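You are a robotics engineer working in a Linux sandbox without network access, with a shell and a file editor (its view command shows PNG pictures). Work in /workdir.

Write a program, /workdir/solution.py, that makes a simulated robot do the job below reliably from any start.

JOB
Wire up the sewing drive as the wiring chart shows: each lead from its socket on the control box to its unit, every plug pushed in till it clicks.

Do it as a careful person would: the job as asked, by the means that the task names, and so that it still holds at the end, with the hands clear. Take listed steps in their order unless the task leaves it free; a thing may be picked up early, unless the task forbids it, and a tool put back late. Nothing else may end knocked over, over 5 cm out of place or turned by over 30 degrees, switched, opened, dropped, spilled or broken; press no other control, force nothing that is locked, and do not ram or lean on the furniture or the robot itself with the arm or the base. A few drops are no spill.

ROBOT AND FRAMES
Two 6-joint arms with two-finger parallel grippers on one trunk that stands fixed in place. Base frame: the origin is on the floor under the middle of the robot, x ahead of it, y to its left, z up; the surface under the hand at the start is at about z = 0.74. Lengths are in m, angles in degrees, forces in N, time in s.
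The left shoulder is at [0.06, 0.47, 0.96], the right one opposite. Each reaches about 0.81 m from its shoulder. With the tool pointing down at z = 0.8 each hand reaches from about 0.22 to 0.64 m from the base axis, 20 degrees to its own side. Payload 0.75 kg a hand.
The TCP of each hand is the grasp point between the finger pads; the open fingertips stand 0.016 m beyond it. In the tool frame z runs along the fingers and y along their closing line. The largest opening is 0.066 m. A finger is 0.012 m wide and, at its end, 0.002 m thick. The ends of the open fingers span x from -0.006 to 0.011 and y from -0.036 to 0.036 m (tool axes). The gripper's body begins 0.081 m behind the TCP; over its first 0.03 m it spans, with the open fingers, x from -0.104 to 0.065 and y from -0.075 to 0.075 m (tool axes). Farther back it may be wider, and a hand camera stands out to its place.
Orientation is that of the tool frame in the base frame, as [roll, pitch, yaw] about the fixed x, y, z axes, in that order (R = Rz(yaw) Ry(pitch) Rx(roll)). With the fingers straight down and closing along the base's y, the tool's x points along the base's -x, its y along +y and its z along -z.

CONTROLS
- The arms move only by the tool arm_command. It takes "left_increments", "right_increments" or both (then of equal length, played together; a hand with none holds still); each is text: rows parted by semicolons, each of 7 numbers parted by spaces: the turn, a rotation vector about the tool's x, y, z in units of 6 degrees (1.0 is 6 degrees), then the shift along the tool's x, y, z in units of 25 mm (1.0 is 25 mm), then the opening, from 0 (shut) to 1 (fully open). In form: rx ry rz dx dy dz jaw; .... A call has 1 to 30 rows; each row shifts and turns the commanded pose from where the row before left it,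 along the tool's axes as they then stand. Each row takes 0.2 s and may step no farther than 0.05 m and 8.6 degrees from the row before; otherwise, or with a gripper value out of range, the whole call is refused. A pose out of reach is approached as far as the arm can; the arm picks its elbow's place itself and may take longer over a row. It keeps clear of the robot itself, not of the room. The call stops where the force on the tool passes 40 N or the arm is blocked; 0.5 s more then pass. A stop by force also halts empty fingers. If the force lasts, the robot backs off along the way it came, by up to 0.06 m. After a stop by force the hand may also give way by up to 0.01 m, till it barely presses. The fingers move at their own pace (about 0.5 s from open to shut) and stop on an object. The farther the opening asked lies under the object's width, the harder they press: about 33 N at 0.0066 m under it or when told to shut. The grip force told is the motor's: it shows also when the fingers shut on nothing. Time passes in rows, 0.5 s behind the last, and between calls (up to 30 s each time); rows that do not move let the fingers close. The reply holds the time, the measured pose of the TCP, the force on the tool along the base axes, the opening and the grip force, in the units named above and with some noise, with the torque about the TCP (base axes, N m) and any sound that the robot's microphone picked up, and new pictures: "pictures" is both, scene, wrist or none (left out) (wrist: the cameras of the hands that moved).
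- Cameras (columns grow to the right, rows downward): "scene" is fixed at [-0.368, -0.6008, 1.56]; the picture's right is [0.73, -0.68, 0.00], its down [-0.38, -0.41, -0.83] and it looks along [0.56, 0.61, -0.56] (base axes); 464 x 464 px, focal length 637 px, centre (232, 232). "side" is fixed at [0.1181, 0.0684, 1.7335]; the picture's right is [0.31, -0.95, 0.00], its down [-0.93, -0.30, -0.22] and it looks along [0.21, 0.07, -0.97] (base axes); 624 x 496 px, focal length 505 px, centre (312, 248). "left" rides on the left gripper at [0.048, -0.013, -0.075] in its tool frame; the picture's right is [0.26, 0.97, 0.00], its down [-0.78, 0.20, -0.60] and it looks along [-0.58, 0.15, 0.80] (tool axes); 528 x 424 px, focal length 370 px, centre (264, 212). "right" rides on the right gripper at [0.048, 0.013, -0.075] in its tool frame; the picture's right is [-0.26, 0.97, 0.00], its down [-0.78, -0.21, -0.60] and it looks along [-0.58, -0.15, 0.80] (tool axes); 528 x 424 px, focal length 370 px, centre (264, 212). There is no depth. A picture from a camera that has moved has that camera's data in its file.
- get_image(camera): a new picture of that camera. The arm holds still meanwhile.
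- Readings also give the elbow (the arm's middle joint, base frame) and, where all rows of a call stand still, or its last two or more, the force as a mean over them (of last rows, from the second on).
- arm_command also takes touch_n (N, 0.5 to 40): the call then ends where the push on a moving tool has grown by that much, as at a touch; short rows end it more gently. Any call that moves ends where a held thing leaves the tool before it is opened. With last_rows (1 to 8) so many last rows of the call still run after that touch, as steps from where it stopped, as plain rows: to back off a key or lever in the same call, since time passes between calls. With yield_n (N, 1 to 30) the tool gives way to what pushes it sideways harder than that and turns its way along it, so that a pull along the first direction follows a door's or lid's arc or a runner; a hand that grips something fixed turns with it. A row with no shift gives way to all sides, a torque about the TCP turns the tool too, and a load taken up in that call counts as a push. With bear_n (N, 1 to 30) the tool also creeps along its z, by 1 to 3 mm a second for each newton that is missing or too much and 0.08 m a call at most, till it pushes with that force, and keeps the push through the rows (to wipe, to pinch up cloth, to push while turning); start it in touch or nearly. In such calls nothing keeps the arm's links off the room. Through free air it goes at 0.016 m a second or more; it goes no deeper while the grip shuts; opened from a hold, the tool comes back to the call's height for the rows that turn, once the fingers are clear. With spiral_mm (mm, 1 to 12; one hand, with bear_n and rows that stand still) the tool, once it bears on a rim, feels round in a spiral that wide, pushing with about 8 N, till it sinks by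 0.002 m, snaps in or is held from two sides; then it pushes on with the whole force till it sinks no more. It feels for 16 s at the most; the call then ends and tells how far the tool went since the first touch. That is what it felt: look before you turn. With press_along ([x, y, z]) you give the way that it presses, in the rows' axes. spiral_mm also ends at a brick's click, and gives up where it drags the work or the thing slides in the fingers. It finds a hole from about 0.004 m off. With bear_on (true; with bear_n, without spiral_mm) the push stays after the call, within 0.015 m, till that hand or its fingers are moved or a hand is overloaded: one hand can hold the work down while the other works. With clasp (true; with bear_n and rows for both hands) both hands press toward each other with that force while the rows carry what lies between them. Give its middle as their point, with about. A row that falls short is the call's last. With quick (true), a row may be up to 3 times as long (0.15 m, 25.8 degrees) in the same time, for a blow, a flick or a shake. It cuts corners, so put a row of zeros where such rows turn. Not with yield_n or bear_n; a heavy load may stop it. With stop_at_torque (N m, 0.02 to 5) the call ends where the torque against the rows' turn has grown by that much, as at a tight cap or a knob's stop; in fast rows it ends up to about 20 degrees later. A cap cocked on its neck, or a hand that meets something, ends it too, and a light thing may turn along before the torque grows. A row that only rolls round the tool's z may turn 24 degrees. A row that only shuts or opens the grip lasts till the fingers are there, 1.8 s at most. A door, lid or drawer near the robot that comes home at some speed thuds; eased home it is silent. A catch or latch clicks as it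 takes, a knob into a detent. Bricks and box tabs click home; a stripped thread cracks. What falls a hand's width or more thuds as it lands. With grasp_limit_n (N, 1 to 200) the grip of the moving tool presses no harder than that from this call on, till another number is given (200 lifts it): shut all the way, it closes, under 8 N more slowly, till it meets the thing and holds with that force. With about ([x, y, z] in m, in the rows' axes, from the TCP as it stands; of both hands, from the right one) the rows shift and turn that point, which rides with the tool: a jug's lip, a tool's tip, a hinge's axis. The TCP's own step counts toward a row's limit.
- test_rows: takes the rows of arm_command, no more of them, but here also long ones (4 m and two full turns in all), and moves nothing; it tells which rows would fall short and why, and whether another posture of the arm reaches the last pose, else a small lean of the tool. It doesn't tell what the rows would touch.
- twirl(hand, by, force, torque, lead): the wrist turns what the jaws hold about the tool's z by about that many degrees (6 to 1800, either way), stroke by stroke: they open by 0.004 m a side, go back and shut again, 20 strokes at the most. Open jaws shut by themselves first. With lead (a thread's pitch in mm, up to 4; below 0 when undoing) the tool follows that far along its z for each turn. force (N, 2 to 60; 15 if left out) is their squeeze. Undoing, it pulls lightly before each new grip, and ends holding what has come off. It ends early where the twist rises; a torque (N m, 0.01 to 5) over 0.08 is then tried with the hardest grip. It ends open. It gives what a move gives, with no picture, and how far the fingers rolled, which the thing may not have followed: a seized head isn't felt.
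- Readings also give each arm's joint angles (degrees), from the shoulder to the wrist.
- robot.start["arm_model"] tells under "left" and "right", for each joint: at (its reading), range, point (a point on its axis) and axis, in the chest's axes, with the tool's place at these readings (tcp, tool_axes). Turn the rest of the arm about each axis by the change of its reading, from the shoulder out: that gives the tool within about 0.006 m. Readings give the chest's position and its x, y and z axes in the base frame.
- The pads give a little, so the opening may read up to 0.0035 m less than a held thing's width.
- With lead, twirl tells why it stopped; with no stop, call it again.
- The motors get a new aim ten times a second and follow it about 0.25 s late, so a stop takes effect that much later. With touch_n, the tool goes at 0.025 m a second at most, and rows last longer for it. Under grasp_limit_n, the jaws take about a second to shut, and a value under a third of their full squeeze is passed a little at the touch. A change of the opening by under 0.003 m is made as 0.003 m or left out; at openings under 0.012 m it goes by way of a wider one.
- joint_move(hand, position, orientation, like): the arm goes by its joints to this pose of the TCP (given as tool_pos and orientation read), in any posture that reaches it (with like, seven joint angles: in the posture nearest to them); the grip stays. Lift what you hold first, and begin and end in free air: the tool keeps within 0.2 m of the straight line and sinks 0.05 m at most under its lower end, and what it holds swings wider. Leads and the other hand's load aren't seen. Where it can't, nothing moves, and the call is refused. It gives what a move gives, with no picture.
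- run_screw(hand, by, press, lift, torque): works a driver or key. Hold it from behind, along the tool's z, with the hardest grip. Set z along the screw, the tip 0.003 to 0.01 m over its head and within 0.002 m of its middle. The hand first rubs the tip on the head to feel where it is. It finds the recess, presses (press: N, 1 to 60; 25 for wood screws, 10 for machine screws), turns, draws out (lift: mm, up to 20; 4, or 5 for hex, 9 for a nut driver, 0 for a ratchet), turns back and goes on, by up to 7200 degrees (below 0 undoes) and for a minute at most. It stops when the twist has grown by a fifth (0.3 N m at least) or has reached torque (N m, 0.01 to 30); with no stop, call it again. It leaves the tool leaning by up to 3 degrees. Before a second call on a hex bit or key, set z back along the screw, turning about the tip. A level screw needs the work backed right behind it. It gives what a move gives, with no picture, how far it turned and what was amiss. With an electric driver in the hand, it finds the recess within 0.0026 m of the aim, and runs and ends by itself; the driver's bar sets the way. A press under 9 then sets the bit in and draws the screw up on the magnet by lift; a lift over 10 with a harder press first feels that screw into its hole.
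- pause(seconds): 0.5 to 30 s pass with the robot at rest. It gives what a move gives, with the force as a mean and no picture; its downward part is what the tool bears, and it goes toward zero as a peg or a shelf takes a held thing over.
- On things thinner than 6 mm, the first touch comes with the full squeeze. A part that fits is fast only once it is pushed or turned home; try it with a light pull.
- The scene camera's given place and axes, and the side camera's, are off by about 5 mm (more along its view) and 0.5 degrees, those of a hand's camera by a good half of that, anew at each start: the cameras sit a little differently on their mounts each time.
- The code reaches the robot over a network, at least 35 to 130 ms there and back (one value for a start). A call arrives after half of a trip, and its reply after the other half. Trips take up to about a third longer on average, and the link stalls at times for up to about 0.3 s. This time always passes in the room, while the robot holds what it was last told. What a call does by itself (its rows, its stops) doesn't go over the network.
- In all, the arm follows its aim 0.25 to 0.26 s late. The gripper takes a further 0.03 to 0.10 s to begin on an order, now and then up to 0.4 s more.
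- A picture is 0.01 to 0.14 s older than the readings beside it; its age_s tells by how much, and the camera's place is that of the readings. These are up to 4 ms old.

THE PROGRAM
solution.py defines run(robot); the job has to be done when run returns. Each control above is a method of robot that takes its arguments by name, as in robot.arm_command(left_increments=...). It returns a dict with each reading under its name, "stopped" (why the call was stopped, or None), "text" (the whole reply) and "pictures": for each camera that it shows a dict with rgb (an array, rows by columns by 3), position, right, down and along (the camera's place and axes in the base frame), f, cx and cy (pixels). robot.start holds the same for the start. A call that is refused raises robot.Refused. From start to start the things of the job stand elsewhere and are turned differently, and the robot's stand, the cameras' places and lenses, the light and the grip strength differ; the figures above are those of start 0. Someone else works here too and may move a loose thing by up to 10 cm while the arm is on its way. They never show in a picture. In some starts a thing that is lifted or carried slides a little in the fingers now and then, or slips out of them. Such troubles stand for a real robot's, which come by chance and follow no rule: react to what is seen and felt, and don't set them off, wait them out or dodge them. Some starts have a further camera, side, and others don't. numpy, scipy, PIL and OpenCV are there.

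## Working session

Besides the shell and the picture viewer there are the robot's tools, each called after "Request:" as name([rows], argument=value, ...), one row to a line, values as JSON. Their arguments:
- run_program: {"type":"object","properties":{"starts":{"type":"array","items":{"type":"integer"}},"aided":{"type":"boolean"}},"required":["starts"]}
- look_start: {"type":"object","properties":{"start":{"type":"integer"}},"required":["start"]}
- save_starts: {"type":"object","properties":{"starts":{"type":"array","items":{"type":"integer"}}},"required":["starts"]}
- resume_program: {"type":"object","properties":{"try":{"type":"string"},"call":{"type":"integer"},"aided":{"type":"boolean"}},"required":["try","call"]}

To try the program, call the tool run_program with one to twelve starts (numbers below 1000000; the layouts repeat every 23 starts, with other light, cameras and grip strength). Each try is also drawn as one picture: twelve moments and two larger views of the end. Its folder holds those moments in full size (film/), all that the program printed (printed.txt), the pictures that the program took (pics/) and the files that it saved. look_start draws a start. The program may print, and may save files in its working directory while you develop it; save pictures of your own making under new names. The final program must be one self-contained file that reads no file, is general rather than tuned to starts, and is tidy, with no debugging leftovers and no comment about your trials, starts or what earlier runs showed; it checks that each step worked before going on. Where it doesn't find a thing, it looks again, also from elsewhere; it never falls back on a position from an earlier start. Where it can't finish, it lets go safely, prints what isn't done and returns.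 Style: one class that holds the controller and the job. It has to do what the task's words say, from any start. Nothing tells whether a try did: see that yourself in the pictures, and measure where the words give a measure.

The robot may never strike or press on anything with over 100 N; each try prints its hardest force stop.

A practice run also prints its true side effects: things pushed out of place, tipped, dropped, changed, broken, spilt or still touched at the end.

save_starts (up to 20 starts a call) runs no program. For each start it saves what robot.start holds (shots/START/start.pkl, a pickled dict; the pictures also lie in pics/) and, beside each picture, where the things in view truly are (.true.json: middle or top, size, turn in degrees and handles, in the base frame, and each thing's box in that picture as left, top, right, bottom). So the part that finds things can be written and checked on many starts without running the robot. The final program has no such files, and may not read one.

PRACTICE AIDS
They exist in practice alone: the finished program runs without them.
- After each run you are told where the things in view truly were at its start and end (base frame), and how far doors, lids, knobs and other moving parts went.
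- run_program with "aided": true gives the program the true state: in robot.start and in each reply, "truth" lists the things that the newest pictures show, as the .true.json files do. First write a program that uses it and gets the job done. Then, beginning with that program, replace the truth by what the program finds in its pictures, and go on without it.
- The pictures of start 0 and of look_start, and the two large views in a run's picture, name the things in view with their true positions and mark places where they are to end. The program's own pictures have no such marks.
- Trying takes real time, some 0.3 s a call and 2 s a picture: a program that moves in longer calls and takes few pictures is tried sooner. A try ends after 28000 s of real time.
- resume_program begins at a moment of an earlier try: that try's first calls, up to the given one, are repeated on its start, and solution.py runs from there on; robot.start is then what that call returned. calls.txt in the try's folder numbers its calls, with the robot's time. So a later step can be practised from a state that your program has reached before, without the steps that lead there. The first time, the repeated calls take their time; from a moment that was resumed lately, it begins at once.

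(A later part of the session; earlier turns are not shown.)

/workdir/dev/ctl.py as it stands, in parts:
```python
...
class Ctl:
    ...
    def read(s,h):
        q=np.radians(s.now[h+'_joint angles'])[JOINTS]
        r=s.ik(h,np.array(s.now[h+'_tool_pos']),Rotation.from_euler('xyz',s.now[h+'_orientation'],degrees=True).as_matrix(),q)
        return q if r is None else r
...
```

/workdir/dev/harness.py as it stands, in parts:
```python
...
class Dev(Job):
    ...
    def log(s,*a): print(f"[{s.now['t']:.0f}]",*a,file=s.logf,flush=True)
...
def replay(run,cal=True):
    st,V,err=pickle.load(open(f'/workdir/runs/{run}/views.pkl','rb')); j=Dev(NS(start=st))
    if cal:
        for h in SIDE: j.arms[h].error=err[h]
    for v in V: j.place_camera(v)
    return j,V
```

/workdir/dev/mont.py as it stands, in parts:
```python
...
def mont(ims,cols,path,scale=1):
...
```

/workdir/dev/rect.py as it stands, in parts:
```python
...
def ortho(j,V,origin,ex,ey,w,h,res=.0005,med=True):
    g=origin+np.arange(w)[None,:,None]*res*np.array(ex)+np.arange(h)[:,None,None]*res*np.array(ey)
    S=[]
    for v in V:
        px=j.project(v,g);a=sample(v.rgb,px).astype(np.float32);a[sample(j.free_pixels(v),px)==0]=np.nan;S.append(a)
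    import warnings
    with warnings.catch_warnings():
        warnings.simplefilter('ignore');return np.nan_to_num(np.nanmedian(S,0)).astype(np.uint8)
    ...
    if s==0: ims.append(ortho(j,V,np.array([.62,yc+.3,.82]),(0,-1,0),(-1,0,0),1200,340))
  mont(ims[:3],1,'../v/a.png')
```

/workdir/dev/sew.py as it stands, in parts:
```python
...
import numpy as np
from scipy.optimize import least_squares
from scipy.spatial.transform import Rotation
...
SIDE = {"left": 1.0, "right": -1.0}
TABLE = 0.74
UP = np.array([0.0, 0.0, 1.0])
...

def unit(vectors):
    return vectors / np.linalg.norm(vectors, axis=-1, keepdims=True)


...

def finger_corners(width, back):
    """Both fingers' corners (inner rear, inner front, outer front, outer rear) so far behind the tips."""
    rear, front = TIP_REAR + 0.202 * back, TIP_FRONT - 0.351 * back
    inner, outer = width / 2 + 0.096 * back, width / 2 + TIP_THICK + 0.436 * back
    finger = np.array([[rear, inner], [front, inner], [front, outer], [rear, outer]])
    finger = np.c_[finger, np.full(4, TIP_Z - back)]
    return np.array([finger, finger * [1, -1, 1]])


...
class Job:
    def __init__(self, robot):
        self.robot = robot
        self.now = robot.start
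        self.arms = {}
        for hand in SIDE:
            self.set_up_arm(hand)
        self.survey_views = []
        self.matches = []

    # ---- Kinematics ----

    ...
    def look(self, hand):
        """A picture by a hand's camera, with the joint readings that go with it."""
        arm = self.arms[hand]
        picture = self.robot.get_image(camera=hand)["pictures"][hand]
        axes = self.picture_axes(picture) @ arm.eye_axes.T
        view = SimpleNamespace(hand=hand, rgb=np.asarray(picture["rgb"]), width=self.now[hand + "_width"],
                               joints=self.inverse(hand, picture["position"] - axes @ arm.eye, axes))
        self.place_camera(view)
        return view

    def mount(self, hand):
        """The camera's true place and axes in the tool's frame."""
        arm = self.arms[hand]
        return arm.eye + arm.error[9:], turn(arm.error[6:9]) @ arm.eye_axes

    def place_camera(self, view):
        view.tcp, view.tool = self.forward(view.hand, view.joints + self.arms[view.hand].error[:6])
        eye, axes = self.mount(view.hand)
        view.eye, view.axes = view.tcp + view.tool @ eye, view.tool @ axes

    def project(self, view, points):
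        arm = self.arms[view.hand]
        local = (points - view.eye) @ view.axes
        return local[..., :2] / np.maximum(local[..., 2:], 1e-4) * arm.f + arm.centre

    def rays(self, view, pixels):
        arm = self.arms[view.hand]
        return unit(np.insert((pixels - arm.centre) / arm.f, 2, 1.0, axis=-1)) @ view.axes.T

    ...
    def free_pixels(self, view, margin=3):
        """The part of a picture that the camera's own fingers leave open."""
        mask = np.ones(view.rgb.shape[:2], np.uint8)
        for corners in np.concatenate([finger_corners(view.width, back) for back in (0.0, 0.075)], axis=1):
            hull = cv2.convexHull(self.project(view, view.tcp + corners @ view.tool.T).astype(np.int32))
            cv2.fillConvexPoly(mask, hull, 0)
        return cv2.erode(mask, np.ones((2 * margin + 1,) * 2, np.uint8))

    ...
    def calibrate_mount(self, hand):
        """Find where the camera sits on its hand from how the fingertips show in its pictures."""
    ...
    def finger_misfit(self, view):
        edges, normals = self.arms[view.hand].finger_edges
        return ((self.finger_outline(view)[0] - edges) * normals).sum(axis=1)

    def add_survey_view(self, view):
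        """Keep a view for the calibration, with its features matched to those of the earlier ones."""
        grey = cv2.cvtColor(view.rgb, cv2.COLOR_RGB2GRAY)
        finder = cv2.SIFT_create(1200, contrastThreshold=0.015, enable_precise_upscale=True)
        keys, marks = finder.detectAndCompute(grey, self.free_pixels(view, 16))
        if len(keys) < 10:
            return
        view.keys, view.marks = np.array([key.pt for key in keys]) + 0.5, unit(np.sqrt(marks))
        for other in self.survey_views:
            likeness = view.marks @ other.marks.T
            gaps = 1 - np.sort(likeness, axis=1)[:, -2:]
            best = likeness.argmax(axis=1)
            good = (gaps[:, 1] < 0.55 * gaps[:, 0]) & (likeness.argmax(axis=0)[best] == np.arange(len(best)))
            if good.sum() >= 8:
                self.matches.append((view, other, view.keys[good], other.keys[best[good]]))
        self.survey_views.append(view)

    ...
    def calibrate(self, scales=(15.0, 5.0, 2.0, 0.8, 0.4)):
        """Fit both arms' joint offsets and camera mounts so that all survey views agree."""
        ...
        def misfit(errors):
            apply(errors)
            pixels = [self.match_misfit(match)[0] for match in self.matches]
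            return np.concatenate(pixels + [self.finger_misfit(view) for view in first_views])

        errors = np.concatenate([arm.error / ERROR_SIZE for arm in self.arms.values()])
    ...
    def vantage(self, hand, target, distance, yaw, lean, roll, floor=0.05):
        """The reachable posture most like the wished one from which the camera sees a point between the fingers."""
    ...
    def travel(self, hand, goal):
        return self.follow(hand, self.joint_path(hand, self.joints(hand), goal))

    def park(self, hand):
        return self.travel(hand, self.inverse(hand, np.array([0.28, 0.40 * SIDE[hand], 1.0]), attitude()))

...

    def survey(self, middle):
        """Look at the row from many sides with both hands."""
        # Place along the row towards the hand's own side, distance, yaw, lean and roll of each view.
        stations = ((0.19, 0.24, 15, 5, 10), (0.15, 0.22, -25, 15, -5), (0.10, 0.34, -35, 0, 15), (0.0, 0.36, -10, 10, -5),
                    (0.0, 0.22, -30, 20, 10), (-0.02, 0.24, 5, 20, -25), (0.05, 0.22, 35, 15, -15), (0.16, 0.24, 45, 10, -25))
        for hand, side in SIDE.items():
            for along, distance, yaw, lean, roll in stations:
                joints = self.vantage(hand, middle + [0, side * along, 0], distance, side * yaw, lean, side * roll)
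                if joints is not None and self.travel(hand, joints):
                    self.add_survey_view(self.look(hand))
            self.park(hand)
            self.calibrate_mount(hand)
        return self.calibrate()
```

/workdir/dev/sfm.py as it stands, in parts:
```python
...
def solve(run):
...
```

View /workdir/v/a.png

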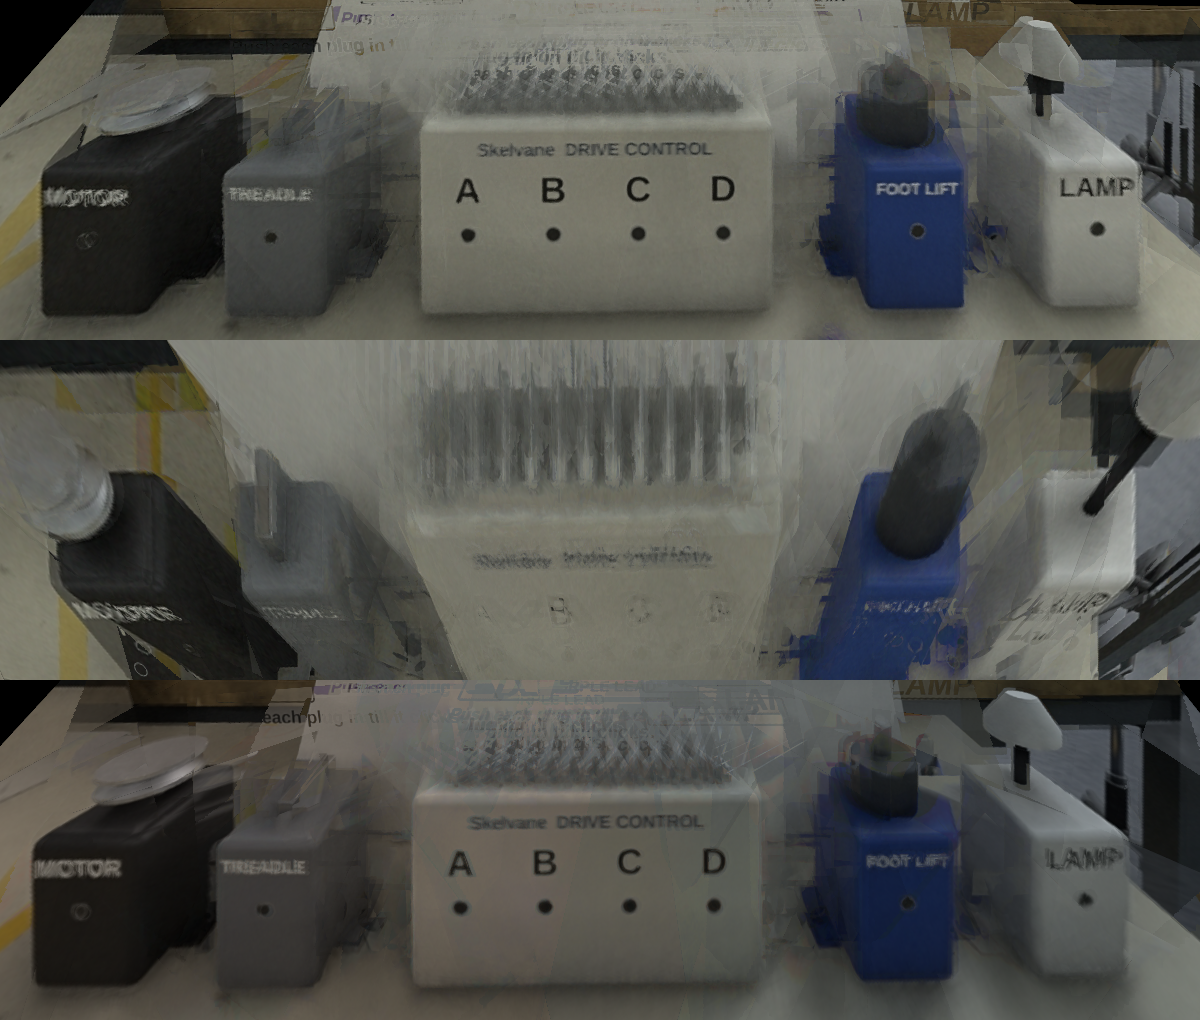

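```bash
cd /workdir
python3 - <<'E'
s=open('dev/sew.py').read()
s=s.replace('''

def unit(vectors):''','''
# The drive: each socket's place along the row (to the left of the box's middle), and how bright
# its housing is beside its metal ring.
SOCKET_Z = TABLE + 0.040
SOCKETS = {"A": (0.063, 1.2), "B": (0.021, 1.2), "C": (-0.021, 1.2), "D": (-0.063, 1.2),
           "MOTOR": (0.252, 0.15), "TREADLE": (0.162, 0.7), "FOOT LIFT": (-0.162, 0.4), "LAMP": (-0.252, 1.2)}
BOX = ("A", "B", "C", "D")


def unit(vectors):''',1)
s=s.replace('''def finger_corners(''','''def heading_vector(yaw):
    return np.array([np.cos(np.radians(yaw)), np.sin(np.radians(yaw)), 0.0])


def socket_pattern(housing, pitch):
    """What a socket looks like from the front: a dark hole in a metal ring in its housing."""
    half = int(0.007 / pitch)
    fine = (np.arange(5 * (2 * half + 1)) - 5 * half - 2) * pitch / 5
    radius = np.hypot(*np.meshgrid(fine, fine))
    levels = np.select([radius < 0.0033, radius < 0.0042], [0.0, 1.0], housing).astype(np.float32)
    return cv2.GaussianBlur(cv2.resize(levels, (2 * half + 1,) * 2, interpolation=cv2.INTER_AREA), (0, 0), 0.0004 / pitch)


def peak_of(score):
    """Column and row of a map's highest value, to a fraction of a cell."""
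    row, column = np.array(np.unravel_index(score[1:-1, 1:-1].argmax(), np.array(score.shape) - 2)) + 1
    triples = score[row, column - 1:column + 2], score[row - 1:row + 2, column]
    return np.array([column, row]) + [np.clip((a - c) / min(2 * (a - 2 * b + c), -1e-9), -1, 1) for a, b, c in triples]


def finger_corners(''',1)
s=s.replace('''        self.matches = []
''','''        self.matches = []
        self.sockets = {}
''',1)
s=s.replace('''        self.place_camera(view)
        return view
''','''        self.place_camera(view)
        return view

    def face_on(self, view, image, middle, yaw, size, pitch):
        """Part of a picture redrawn as an upright face at this heading looks from straight in front."""
        arm = self.arms[view.hand]
        columns, rows = (2 * int(length / pitch / 2) + 1 for length in size)
        right, down = heading_vector(yaw - 90) * pitch, -UP * pitch
        corner = middle - right * (columns // 2) - down * (rows // 2)
        lens = np.array([[arm.f, 0, arm.centre[0] - 0.5], [0, arm.f, arm.centre[1] - 0.5], [0, 0, 1]])
        warp = lens @ view.axes.T @ np.c_[right, down, corner - view.eye]
        return cv2.warpPerspective(image, warp, (columns, rows), flags=cv2.INTER_LINEAR | cv2.WARP_INVERSE_MAP)
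''',1)
s=s.replace('''        keys, marks = finder.detectAndCompute(grey, self.free_pixels(view, 16))
''','''        keys, marks = finder.detectAndCompute(grey, self.free_pixels(view, 16))
        view.grey = grey.astype(np.float32)
''')
s=s.replace('''            return np.concatenate(pixels + [self.finger_misfit(view) for view in first_views])
''','''            sockets = [self.fix_socket(socket) for socket in self.sockets.values()]
            return np.concatenate(pixels + sockets * 12 + [self.finger_misfit(view) for view in first_views])
''')
i=s.index('    def survey(self, middle):')
s=s[:i]+'''    def survey(self, middle):
        """Look at the row from many sides with both hands."""
        # Place along the row towards the hand's own side, distance, yaw, lean and roll of each view.
        stations = ((0.25, 0.17, -25, 15, 5), (0.24, 0.18, 5, 18, -10), (0.22, 0.19, 35, 15, -20), (0.16, 0.17, 20, 22, -5),
                    (0.17, 0.17, -20, 18, -5), (0.10, 0.34, -35, 0, 15), (0.0, 0.36, -10, 10, -5), (0.02, 0.20, -30, 20, 10),
                    (-0.02, 0.20, 0, 25, -25), (0.04, 0.20, 35, 15, -15))
        for hand, side in SIDE.items():
            for along, distance, yaw, lean, roll in stations:
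                joints = self.vantage(hand, middle + [0, side * along, 0], distance, side * yaw, lean, side * roll)
                if joints is not None and self.travel(hand, joints):
                    self.add_survey_view(self.look(hand))
            self.park(hand)
            self.calibrate_mount(hand)
        return self.calibrate()

    def socket_likeness(self, view, housing, middle, yaw, size, pitch):
        """How much each spot of an upright face looks like a socket in a view; NaN where it is hidden."""
        pattern = socket_pattern(housing, pitch)
        half = len(pattern) // 2
        size = np.add(size, 2 * half * pitch)
        face, free = (self.face_on(view, image, middle, yaw, size, pitch) for image in (view.grey, view.free))
        seen = cv2.erode(free, np.ones(pattern.shape, np.uint8))[half:-half, half:-half] > 0
        return np.where(seen, cv2.matchTemplate(face, pattern, cv2.TM_CCOEFF_NORMED), np.nan)

    def socket_votes(self, housing, middle, depth, width, height):
        """The views' joint vote for a socket at each point of a block, and those points."""
        steps = [np.arange(-int(size / 0.002), int(size / 0.002) + 1) * 0.001 for size in (depth, width, height)]
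        points = middle + np.stack(np.meshgrid(steps[0][::2], -steps[1], -steps[2], indexing="ij"), axis=-1)
        votes = []
        for x in steps[0][::2]:
            maps = np.array([self.socket_likeness(view, housing, middle + [x, 0, 0], 0, (width + 1e-6, height + 1e-6), 0.001)
                             for view in self.survey_views])
            votes.append((np.nansum(np.maximum(maps, 0)**2, axis=0) / (np.isfinite(maps).sum(axis=0) + 1)).T)
        return np.array(votes), points

    def find_sockets(self, middle):
        """Find the box by its four sockets in a row, then each unit's socket beside it."""
        for view in self.survey_views:
            view.free = self.free_pixels(view)
        votes, points = self.socket_votes(SOCKETS["A"][1], middle, 0.1, 0.24, 0.03)
        near = maximum_filter(votes, (5, 3, 3))
        row = sum(np.roll(near, round(SOCKETS[name][0] * 1000), axis=1) for name in BOX)
        middle = points[np.unravel_index(row.argmax(), row.shape)]
        sideways = heading_vector(90)
        for name, (along, housing) in SOCKETS.items():
            reach = 0.024 if name in BOX else 0.05
            votes, points = self.socket_votes(housing, middle + along * sideways, reach, reach, 0.012)
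            if votes.max() < 0.2:
                return False
            place = points[np.unravel_index(votes.argmax(), votes.shape)]
            self.sockets[name] = SimpleNamespace(name=name, place=place, housing=housing, yaw=0.0, lead=None, vote=votes.max())
            if name == BOX[-1]:
                sideways = unit((self.sockets[BOX[0]].place - place) * [1, 1, 0])
                middle = np.mean([self.sockets[letter].place for letter in BOX], axis=0)
        for _ in range(2):
            for socket in self.sockets.values():
                socket.sightings = [(view, pixel) for view in self.survey_views
                                    if (pixel := self.sight_socket(view, socket)) is not None]
                if len(socket.sightings) < 2:
                    return False
            self.calibrate((2.0, 0.8, 0.4))
            for socket in self.sockets.values():
                socket.yaw = self.face_heading(socket)
        return True

    def sight_socket(self, view, socket, reach=0.004):
        """The pixel at which a view shows a socket, if it shows it near where it is believed to be."""
        pitch = 0.00025
        if unit(socket.place - view.eye) @ heading_vector(socket.yaw) < 0.45:
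            return None
        likeness = np.nan_to_num(self.socket_likeness(view, socket.housing, socket.place, socket.yaw, (2 * reach,) * 2, pitch))
        if likeness.max() < 0.6 or likeness[len(likeness) // 2, len(likeness) // 2] == 0:
            return None
        right, down = (peak_of(likeness) - len(likeness) // 2) * pitch
        return self.project(view, socket.place + right * heading_vector(socket.yaw - 90) - down * UP)

    def fix_socket(self, socket):
        """Put a socket where its sightings agree best, at its known height; gives what they miss by."""
        across = np.array([(np.eye(3) - np.outer(ray, ray)) / np.linalg.norm(socket.place - view.eye)**2
                           for view, pixel in socket.sightings for ray in [self.rays(view, pixel)]])
        pull = sum(matrix @ (view.eye - UP * SOCKET_Z) for matrix, (view, _) in zip(across, socket.sightings))
        socket.place = np.r_[np.linalg.solve(across.sum(axis=0)[:2, :2], pull[:2]), SOCKET_Z]
        return np.concatenate([self.project(view, socket.place) - pixel for view, pixel in socket.sightings])

    def face_heading(self, socket):
        """The way into a socket: square to the box's row of holes, or to the plane in which a unit's label is sharp."""
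        if socket.name in BOX:
            along = self.sockets[BOX[0]].place - self.sockets[BOX[-1]].place
            return np.degrees(np.arctan2(-along[0], along[1]))

        def agreement(yaw):
            labels, weights = [], []
            for view, _ in socket.sightings:
                label, free = (self.face_on(view, image, socket.place + 0.021 * UP, yaw, (0.042, 0.014), 0.0003)
                               for image in (view.grey, view.free))
                free = cv2.erode(free, np.ones((9, 9), np.uint8))
                label = (cv2.GaussianBlur(label, (0, 0), 1.5) - cv2.GaussianBlur(label, (0, 0), 5)) * free
                labels.append(label.ravel())
                weights.append(free.ravel().astype(np.float32))
            labels, weights = np.array(labels), np.array(weights)
            power = labels**2 @ weights.T + 1e-3
            return (labels @ labels.T / np.sqrt(power * power.T) * (weights @ weights.T)).sum() / (weights @ weights.T + 1).sum()

        return max(np.arange(-15.0, 15.1, 0.5), key=agreement)
'''
s=s.replace('from scipy.optimize','from scipy.ndimage import maximum_filter\nfrom scipy.optimize')
open('dev/sew.py','w').write(s)
E
cat > dev/tsock.py <<'E'
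from harness import *
for run in sys.argv[1:]:
    j,V=replay(run,False); t=time.time()
    import re
    m=np.array(re.search(r'row \[(.*?)\]',open(f'../runs/{run}/log.txt').read()).group(1).split(),float)
    for v in V[1:21]: j.add_survey_view(v)
    for h in SIDE: j.calibrate_mount(h)
    ok=j.calibrate(),j.find_sockets(m); print(run,ok,round(time.time()-t,1))
    if not ok[1]: print({k:round(s.vote,2) for k,s in j.sockets.items()}); continue
    mid=np.mean([j.sockets[n].place for n in BOX],0); y=j.sockets['A'].yaw
    print('  mid',mid,'rough',m-mid,'yaw %.1f'%y)
    print('  ',' | '.join('%s %.1f %.1f y%.1f v%.2f n%d e%.2f'%(n[:2],(s.place-mid)@heading_vector(y)*1e3,(s.place-mid)@heading_vector(y+90)*1e3,s.yaw,s.vote,len(s.sightings),np.sqrt((j.fix_socket(s)**2).mean())) for n,s in j.sockets.items()))
    for h in SIDE: print('  ',h,np.degrees(j.arms[h].error[:9]).round(2),(j.arms[h].error[9:]*1e3).round(1))
E
cd dev; python3 tsock.py 008_start0 008_start3 008_start5 008_start8
```

```text
008_start0 (np.True_, False) 4.3
{'A': np.float64(0.76), 'B': np.float64(0.8), 'C': np.float64(0.84), 'D': np.float64(0.79)}
008_start3 (np.True_, False) 5.0
{'A': np.float64(0.77), 'B': np.float64(0.77), 'C': np.float64(0.78), 'D': np.float64(0.77), 'MOTOR': np.float64(0.22), 'TREADLE': np.float64(0.5)}
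008_start5 (np.True_, True) 10.6
  mid [ 0.4926 -0.0003  0.78  ] rough [-0.0028 -0.0254  0.005 ] yaw -0.4
   A 0.0 63.2 y-0.4 v0.86 n10 e0.33 | B -0.0 21.0 y-0.4 v0.85 n11 e0.35 | C -0.0 -21.1 y-0.4 v0.82 n10 e0.33 | D 0.0 -63.2 y-0.4 v0.79 n11 e0.30 | MO 0.4 250.7 y0.0 v0.31 n3 e0.24 | TR 0.0 160.5 y0.0 v0.60 n5 e0.34 | FO 0.2 -160.3 y-0.5 v0.33 n6 e0.33 | LA 0.4 -250.6 y-5.5 v0.67 n3 e0.80
   left [-2.37  0.6  -0.35  5.75  0.56  0.73  0.07  0.18 -0.01] [ 1.5 -3.5  2.4]
   right [ 0.31  0.28 -0.27 -0.71  1.99 -2.36 -0.05 -0.35  0.09] [-1.   0.   3.1]
008_start8 (np.True_, False) 7.8
{'A': np.float64(0.75), 'B': np.float64(0.77), 'C': np.float64(0.8), 'D': np.float64(0.77), 'MOTOR': np.float64(0.23), 'TREADLE': np.float64(0.57), 'FOOT LIFT': np.float64(0.23), 'LAMP': np.float64(0.62)}
```

```bash
cd /workdir/dev; cat > /tmp/t.py <<'E'
from harness import *; from mont import *
j,V=replay('008_start5',False)
for v in V[1:21]: j.add_survey_view(v)
for h in SIDE: j.calibrate_mount(h)
j.calibrate();j.find_sockets(np.array([.49,-.025,.785]))
ims=[]
for n in('A','MOTOR','TREADLE','FOOT LIFT','LAMP'):
    s=j.sockets[n];S=sorted(s.sightings,key=lambda a:np.linalg.norm(a[0].eye-s.place))[:3]
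    for v,p in S:
        a=j.face_on(v,v.rgb,s.place,0,(.016,.016),.0001);ims.append(np.clip(a*1.5,0,255).astype(np.uint8))
    v=S[0][0];a=j.face_on(v,v.grey,s.place,0,(.016,.016),.0001);r=np.hypot(*(np.mgrid[:len(a),:len(a)]-len(a)//2))
    print(n,[int(a[(r>=k)&(r<k+3)].mean()) for k in range(0,60,3)])
mont(ims,8,'../v/a.png')
E
PYTHONPATH=. python3 /tmp/t.py
```

```text
Traceback (most recent call last):
  File "/tmp/t.py", line 1, in <module>
    from harness import *; from mont import *
    ^^^^^^^^^^^^^^^^^^^^^
  File "/workdir/dev/harness.py", line 3, in <module>
    import sew
  File "/workdir/dev/sew.py", line 5, in <module>
    import cv2
ModuleNotFoundError: No module named 'cv2'
```

View /workdir/v/a.png

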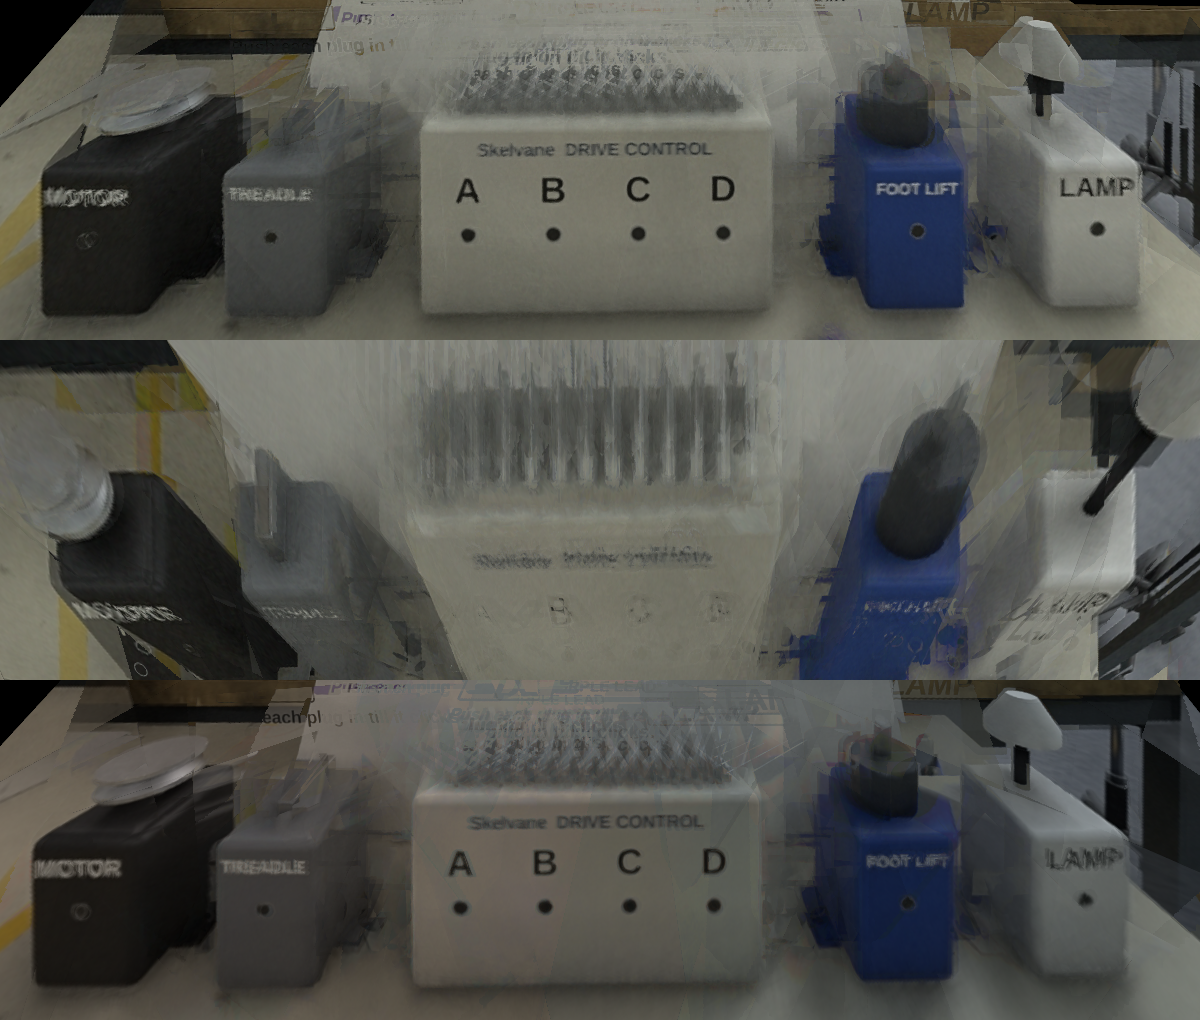

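```bash
cd /workdir && ls -la . dev runs && cat solution.py && cat dev/harness.py
```

```text
.:
total 40
drwxr-xr-x  8 agent agent 4096 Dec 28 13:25 .
drwxr-xr-x 22 root  root  4096 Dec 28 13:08 ..
drwxr-xr-x  3 agent agent 4096 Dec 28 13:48 dev
drwxr-xr-x  2 agent agent 4096 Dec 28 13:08 pics
drwxr-xr-x 20 agent agent 4096 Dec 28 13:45 runs
drwxr-xr-x 42 agent agent 4096 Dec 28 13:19 shots
-rw-r--r--  1 agent agent  399 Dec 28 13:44 solution.py
drwxr-xr-x  3 agent agent 4096 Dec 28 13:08 start0
drwxr-xr-x  2 agent agent 4096 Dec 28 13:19 v

dev:
total 87384
drwxr-xr-x 3 agent agent     4096 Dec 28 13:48 .
drwxr-xr-x 8 agent agent     4096 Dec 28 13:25 ..
drwxr-xr-x 2 agent agent     4096 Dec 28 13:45 __pycache__
-rw-r--r-- 1 agent agent     3264 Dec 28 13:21 base.py
-rw-r--r-- 1 agent agent     5957 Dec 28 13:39 ctl.py
-rw-r--r-- 1 agent agent     3014 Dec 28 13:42 fing.py
-rw-r--r-- 1 agent agent     2671 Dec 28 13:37 fitm.py
-rw-r--r-- 1 agent agent     1303 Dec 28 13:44 harness.py
-rw-r--r-- 1 agent agent      540 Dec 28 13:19 mont.py
-rw-r--r-- 1 agent agent     1063 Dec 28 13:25 plot.py
-rw-r--r-- 1 agent agent     1867 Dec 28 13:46 rect.py
-rw-r--r-- 1 agent agent    28279 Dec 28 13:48 sew.py
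-rw-r--r-- 1 agent agent     4255 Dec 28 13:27 sfm.py
-rw-r--r-- 1 agent agent 29749034 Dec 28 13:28 sfm_006_start0.pkl
-rw-r--r-- 1 agent agent 29827165 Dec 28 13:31 sfm_006_start3.pkl
-rw-r--r-- 1 agent agent 29809234 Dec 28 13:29 sfm_006_start5.pkl
-rw-r--r-- 1 agent agent      929 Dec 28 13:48 tsock.py

runs:
total 80
drwxr-xr-x 20 agent agent 4096 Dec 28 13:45 .
drwxr-xr-x  8 agent agent 4096 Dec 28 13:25 ..
drwxr-xr-x  3 agent agent 4096 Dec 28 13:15 002_start1
drwxr-xr-x  4 agent agent 4096 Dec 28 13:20 004_start0
drwxr-xr-x  4 agent agent 4096 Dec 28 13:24 005_start0
drwxr-xr-x  4 agent agent 4096 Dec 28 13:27 006_start0
drwxr-xr-x  4 agent agent 4096 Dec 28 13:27 006_start3
drwxr-xr-x  4 agent agent 4096 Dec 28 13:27 006_start5
drwxr-xr-x  4 agent agent 4096 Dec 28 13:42 007_start0
drwxr-xr-x  4 agent agent 4096 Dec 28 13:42 007_start1
drwxr-xr-x  4 agent agent 4096 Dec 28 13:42 007_start13
drwxr-xr-x  4 agent agent 4096 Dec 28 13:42 007_start2
drwxr-xr-x  4 agent agent 4096 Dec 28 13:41 007_start21
drwxr-xr-x  4 agent agent 4096 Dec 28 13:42 007_start3
drwxr-xr-x  4 agent agent 4096 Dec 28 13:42 007_start5
drwxr-xr-x  4 agent agent 4096 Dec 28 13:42 007_start8
drwxr-xr-x  4 agent agent 4096 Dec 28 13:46 008_start0
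drwxr-xr-x  4 agent agent 4096 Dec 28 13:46 008_start3
drwxr-xr-x  4 agent agent 4096 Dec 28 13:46 008_start5
drwxr-xr-x  4 agent agent 4096 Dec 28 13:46 008_start8
import sys,os
sys.path.insert(0,'/workdir/dev')
from harness import *
def run(robot):
    j=Dev(robot)
    try:
        for h in SIDE: j.park(h)
        m=j.find_row(); j.log('row',m); j.park('right')
        t=time.process_time()
        j.log(j.survey(m),time.process_time()-t)
        for h in SIDE: j.log(h,np.degrees(j.arms[h].error[:9]).round(2),j.arms[h].error[9:]*1e3)
    finally: j.save()
import pickle,time,numpy as np,sys
from types import SimpleNamespace as NS
import sew
from sew import *
np.set_printoptions(suppress=True,linewidth=200,precision=4)
class Dev(Job):
    def __init__(s,robot):
        s.live=hasattr(robot,'arm_command'); s.logf=open('log.txt','w') if s.live else sys.stdout; s.shots=[]
        super().__init__(robot)
    def log(s,*a): print(f"[{s.now['t']:.0f}]",*a,file=s.logf,flush=True)
    def extra(s): return [l for l in s.now['text'].split('\n') if not l.startswith(('left_','right_','chest','t:','stops so','head pan')) and 'joints allow' not in l]
    def send(s,h,aims,**k):
        ok=super().send(h,aims,**k)
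        if s.extra(): s.log('  !',h,s.extra())
        return ok
    def look(s,h):
        v=super().look(h); v.n=len(s.shots); v.t=s.now['t']; v.truth=s.now.get('truth'); v.error=s.arms[h].error.copy()
        v.others={k:(s.read_joints(k),s.now[k+'_width']) for k in SIDE}; s.shots.append(v); return v
    def save(s):
        pickle.dump((s.robot.start,s.shots,{h:s.arms[h].error for h in SIDE}),open('views.pkl','wb'))
def replay(run,cal=True):
    st,V,err=pickle.load(open(f'/workdir/runs/{run}/views.pkl','rb')); j=Dev(NS(start=st))
    if cal:
        for h in SIDE: j.arms[h].error=err[h]
    for v in V: j.place_camera(v)
    return j,V
```

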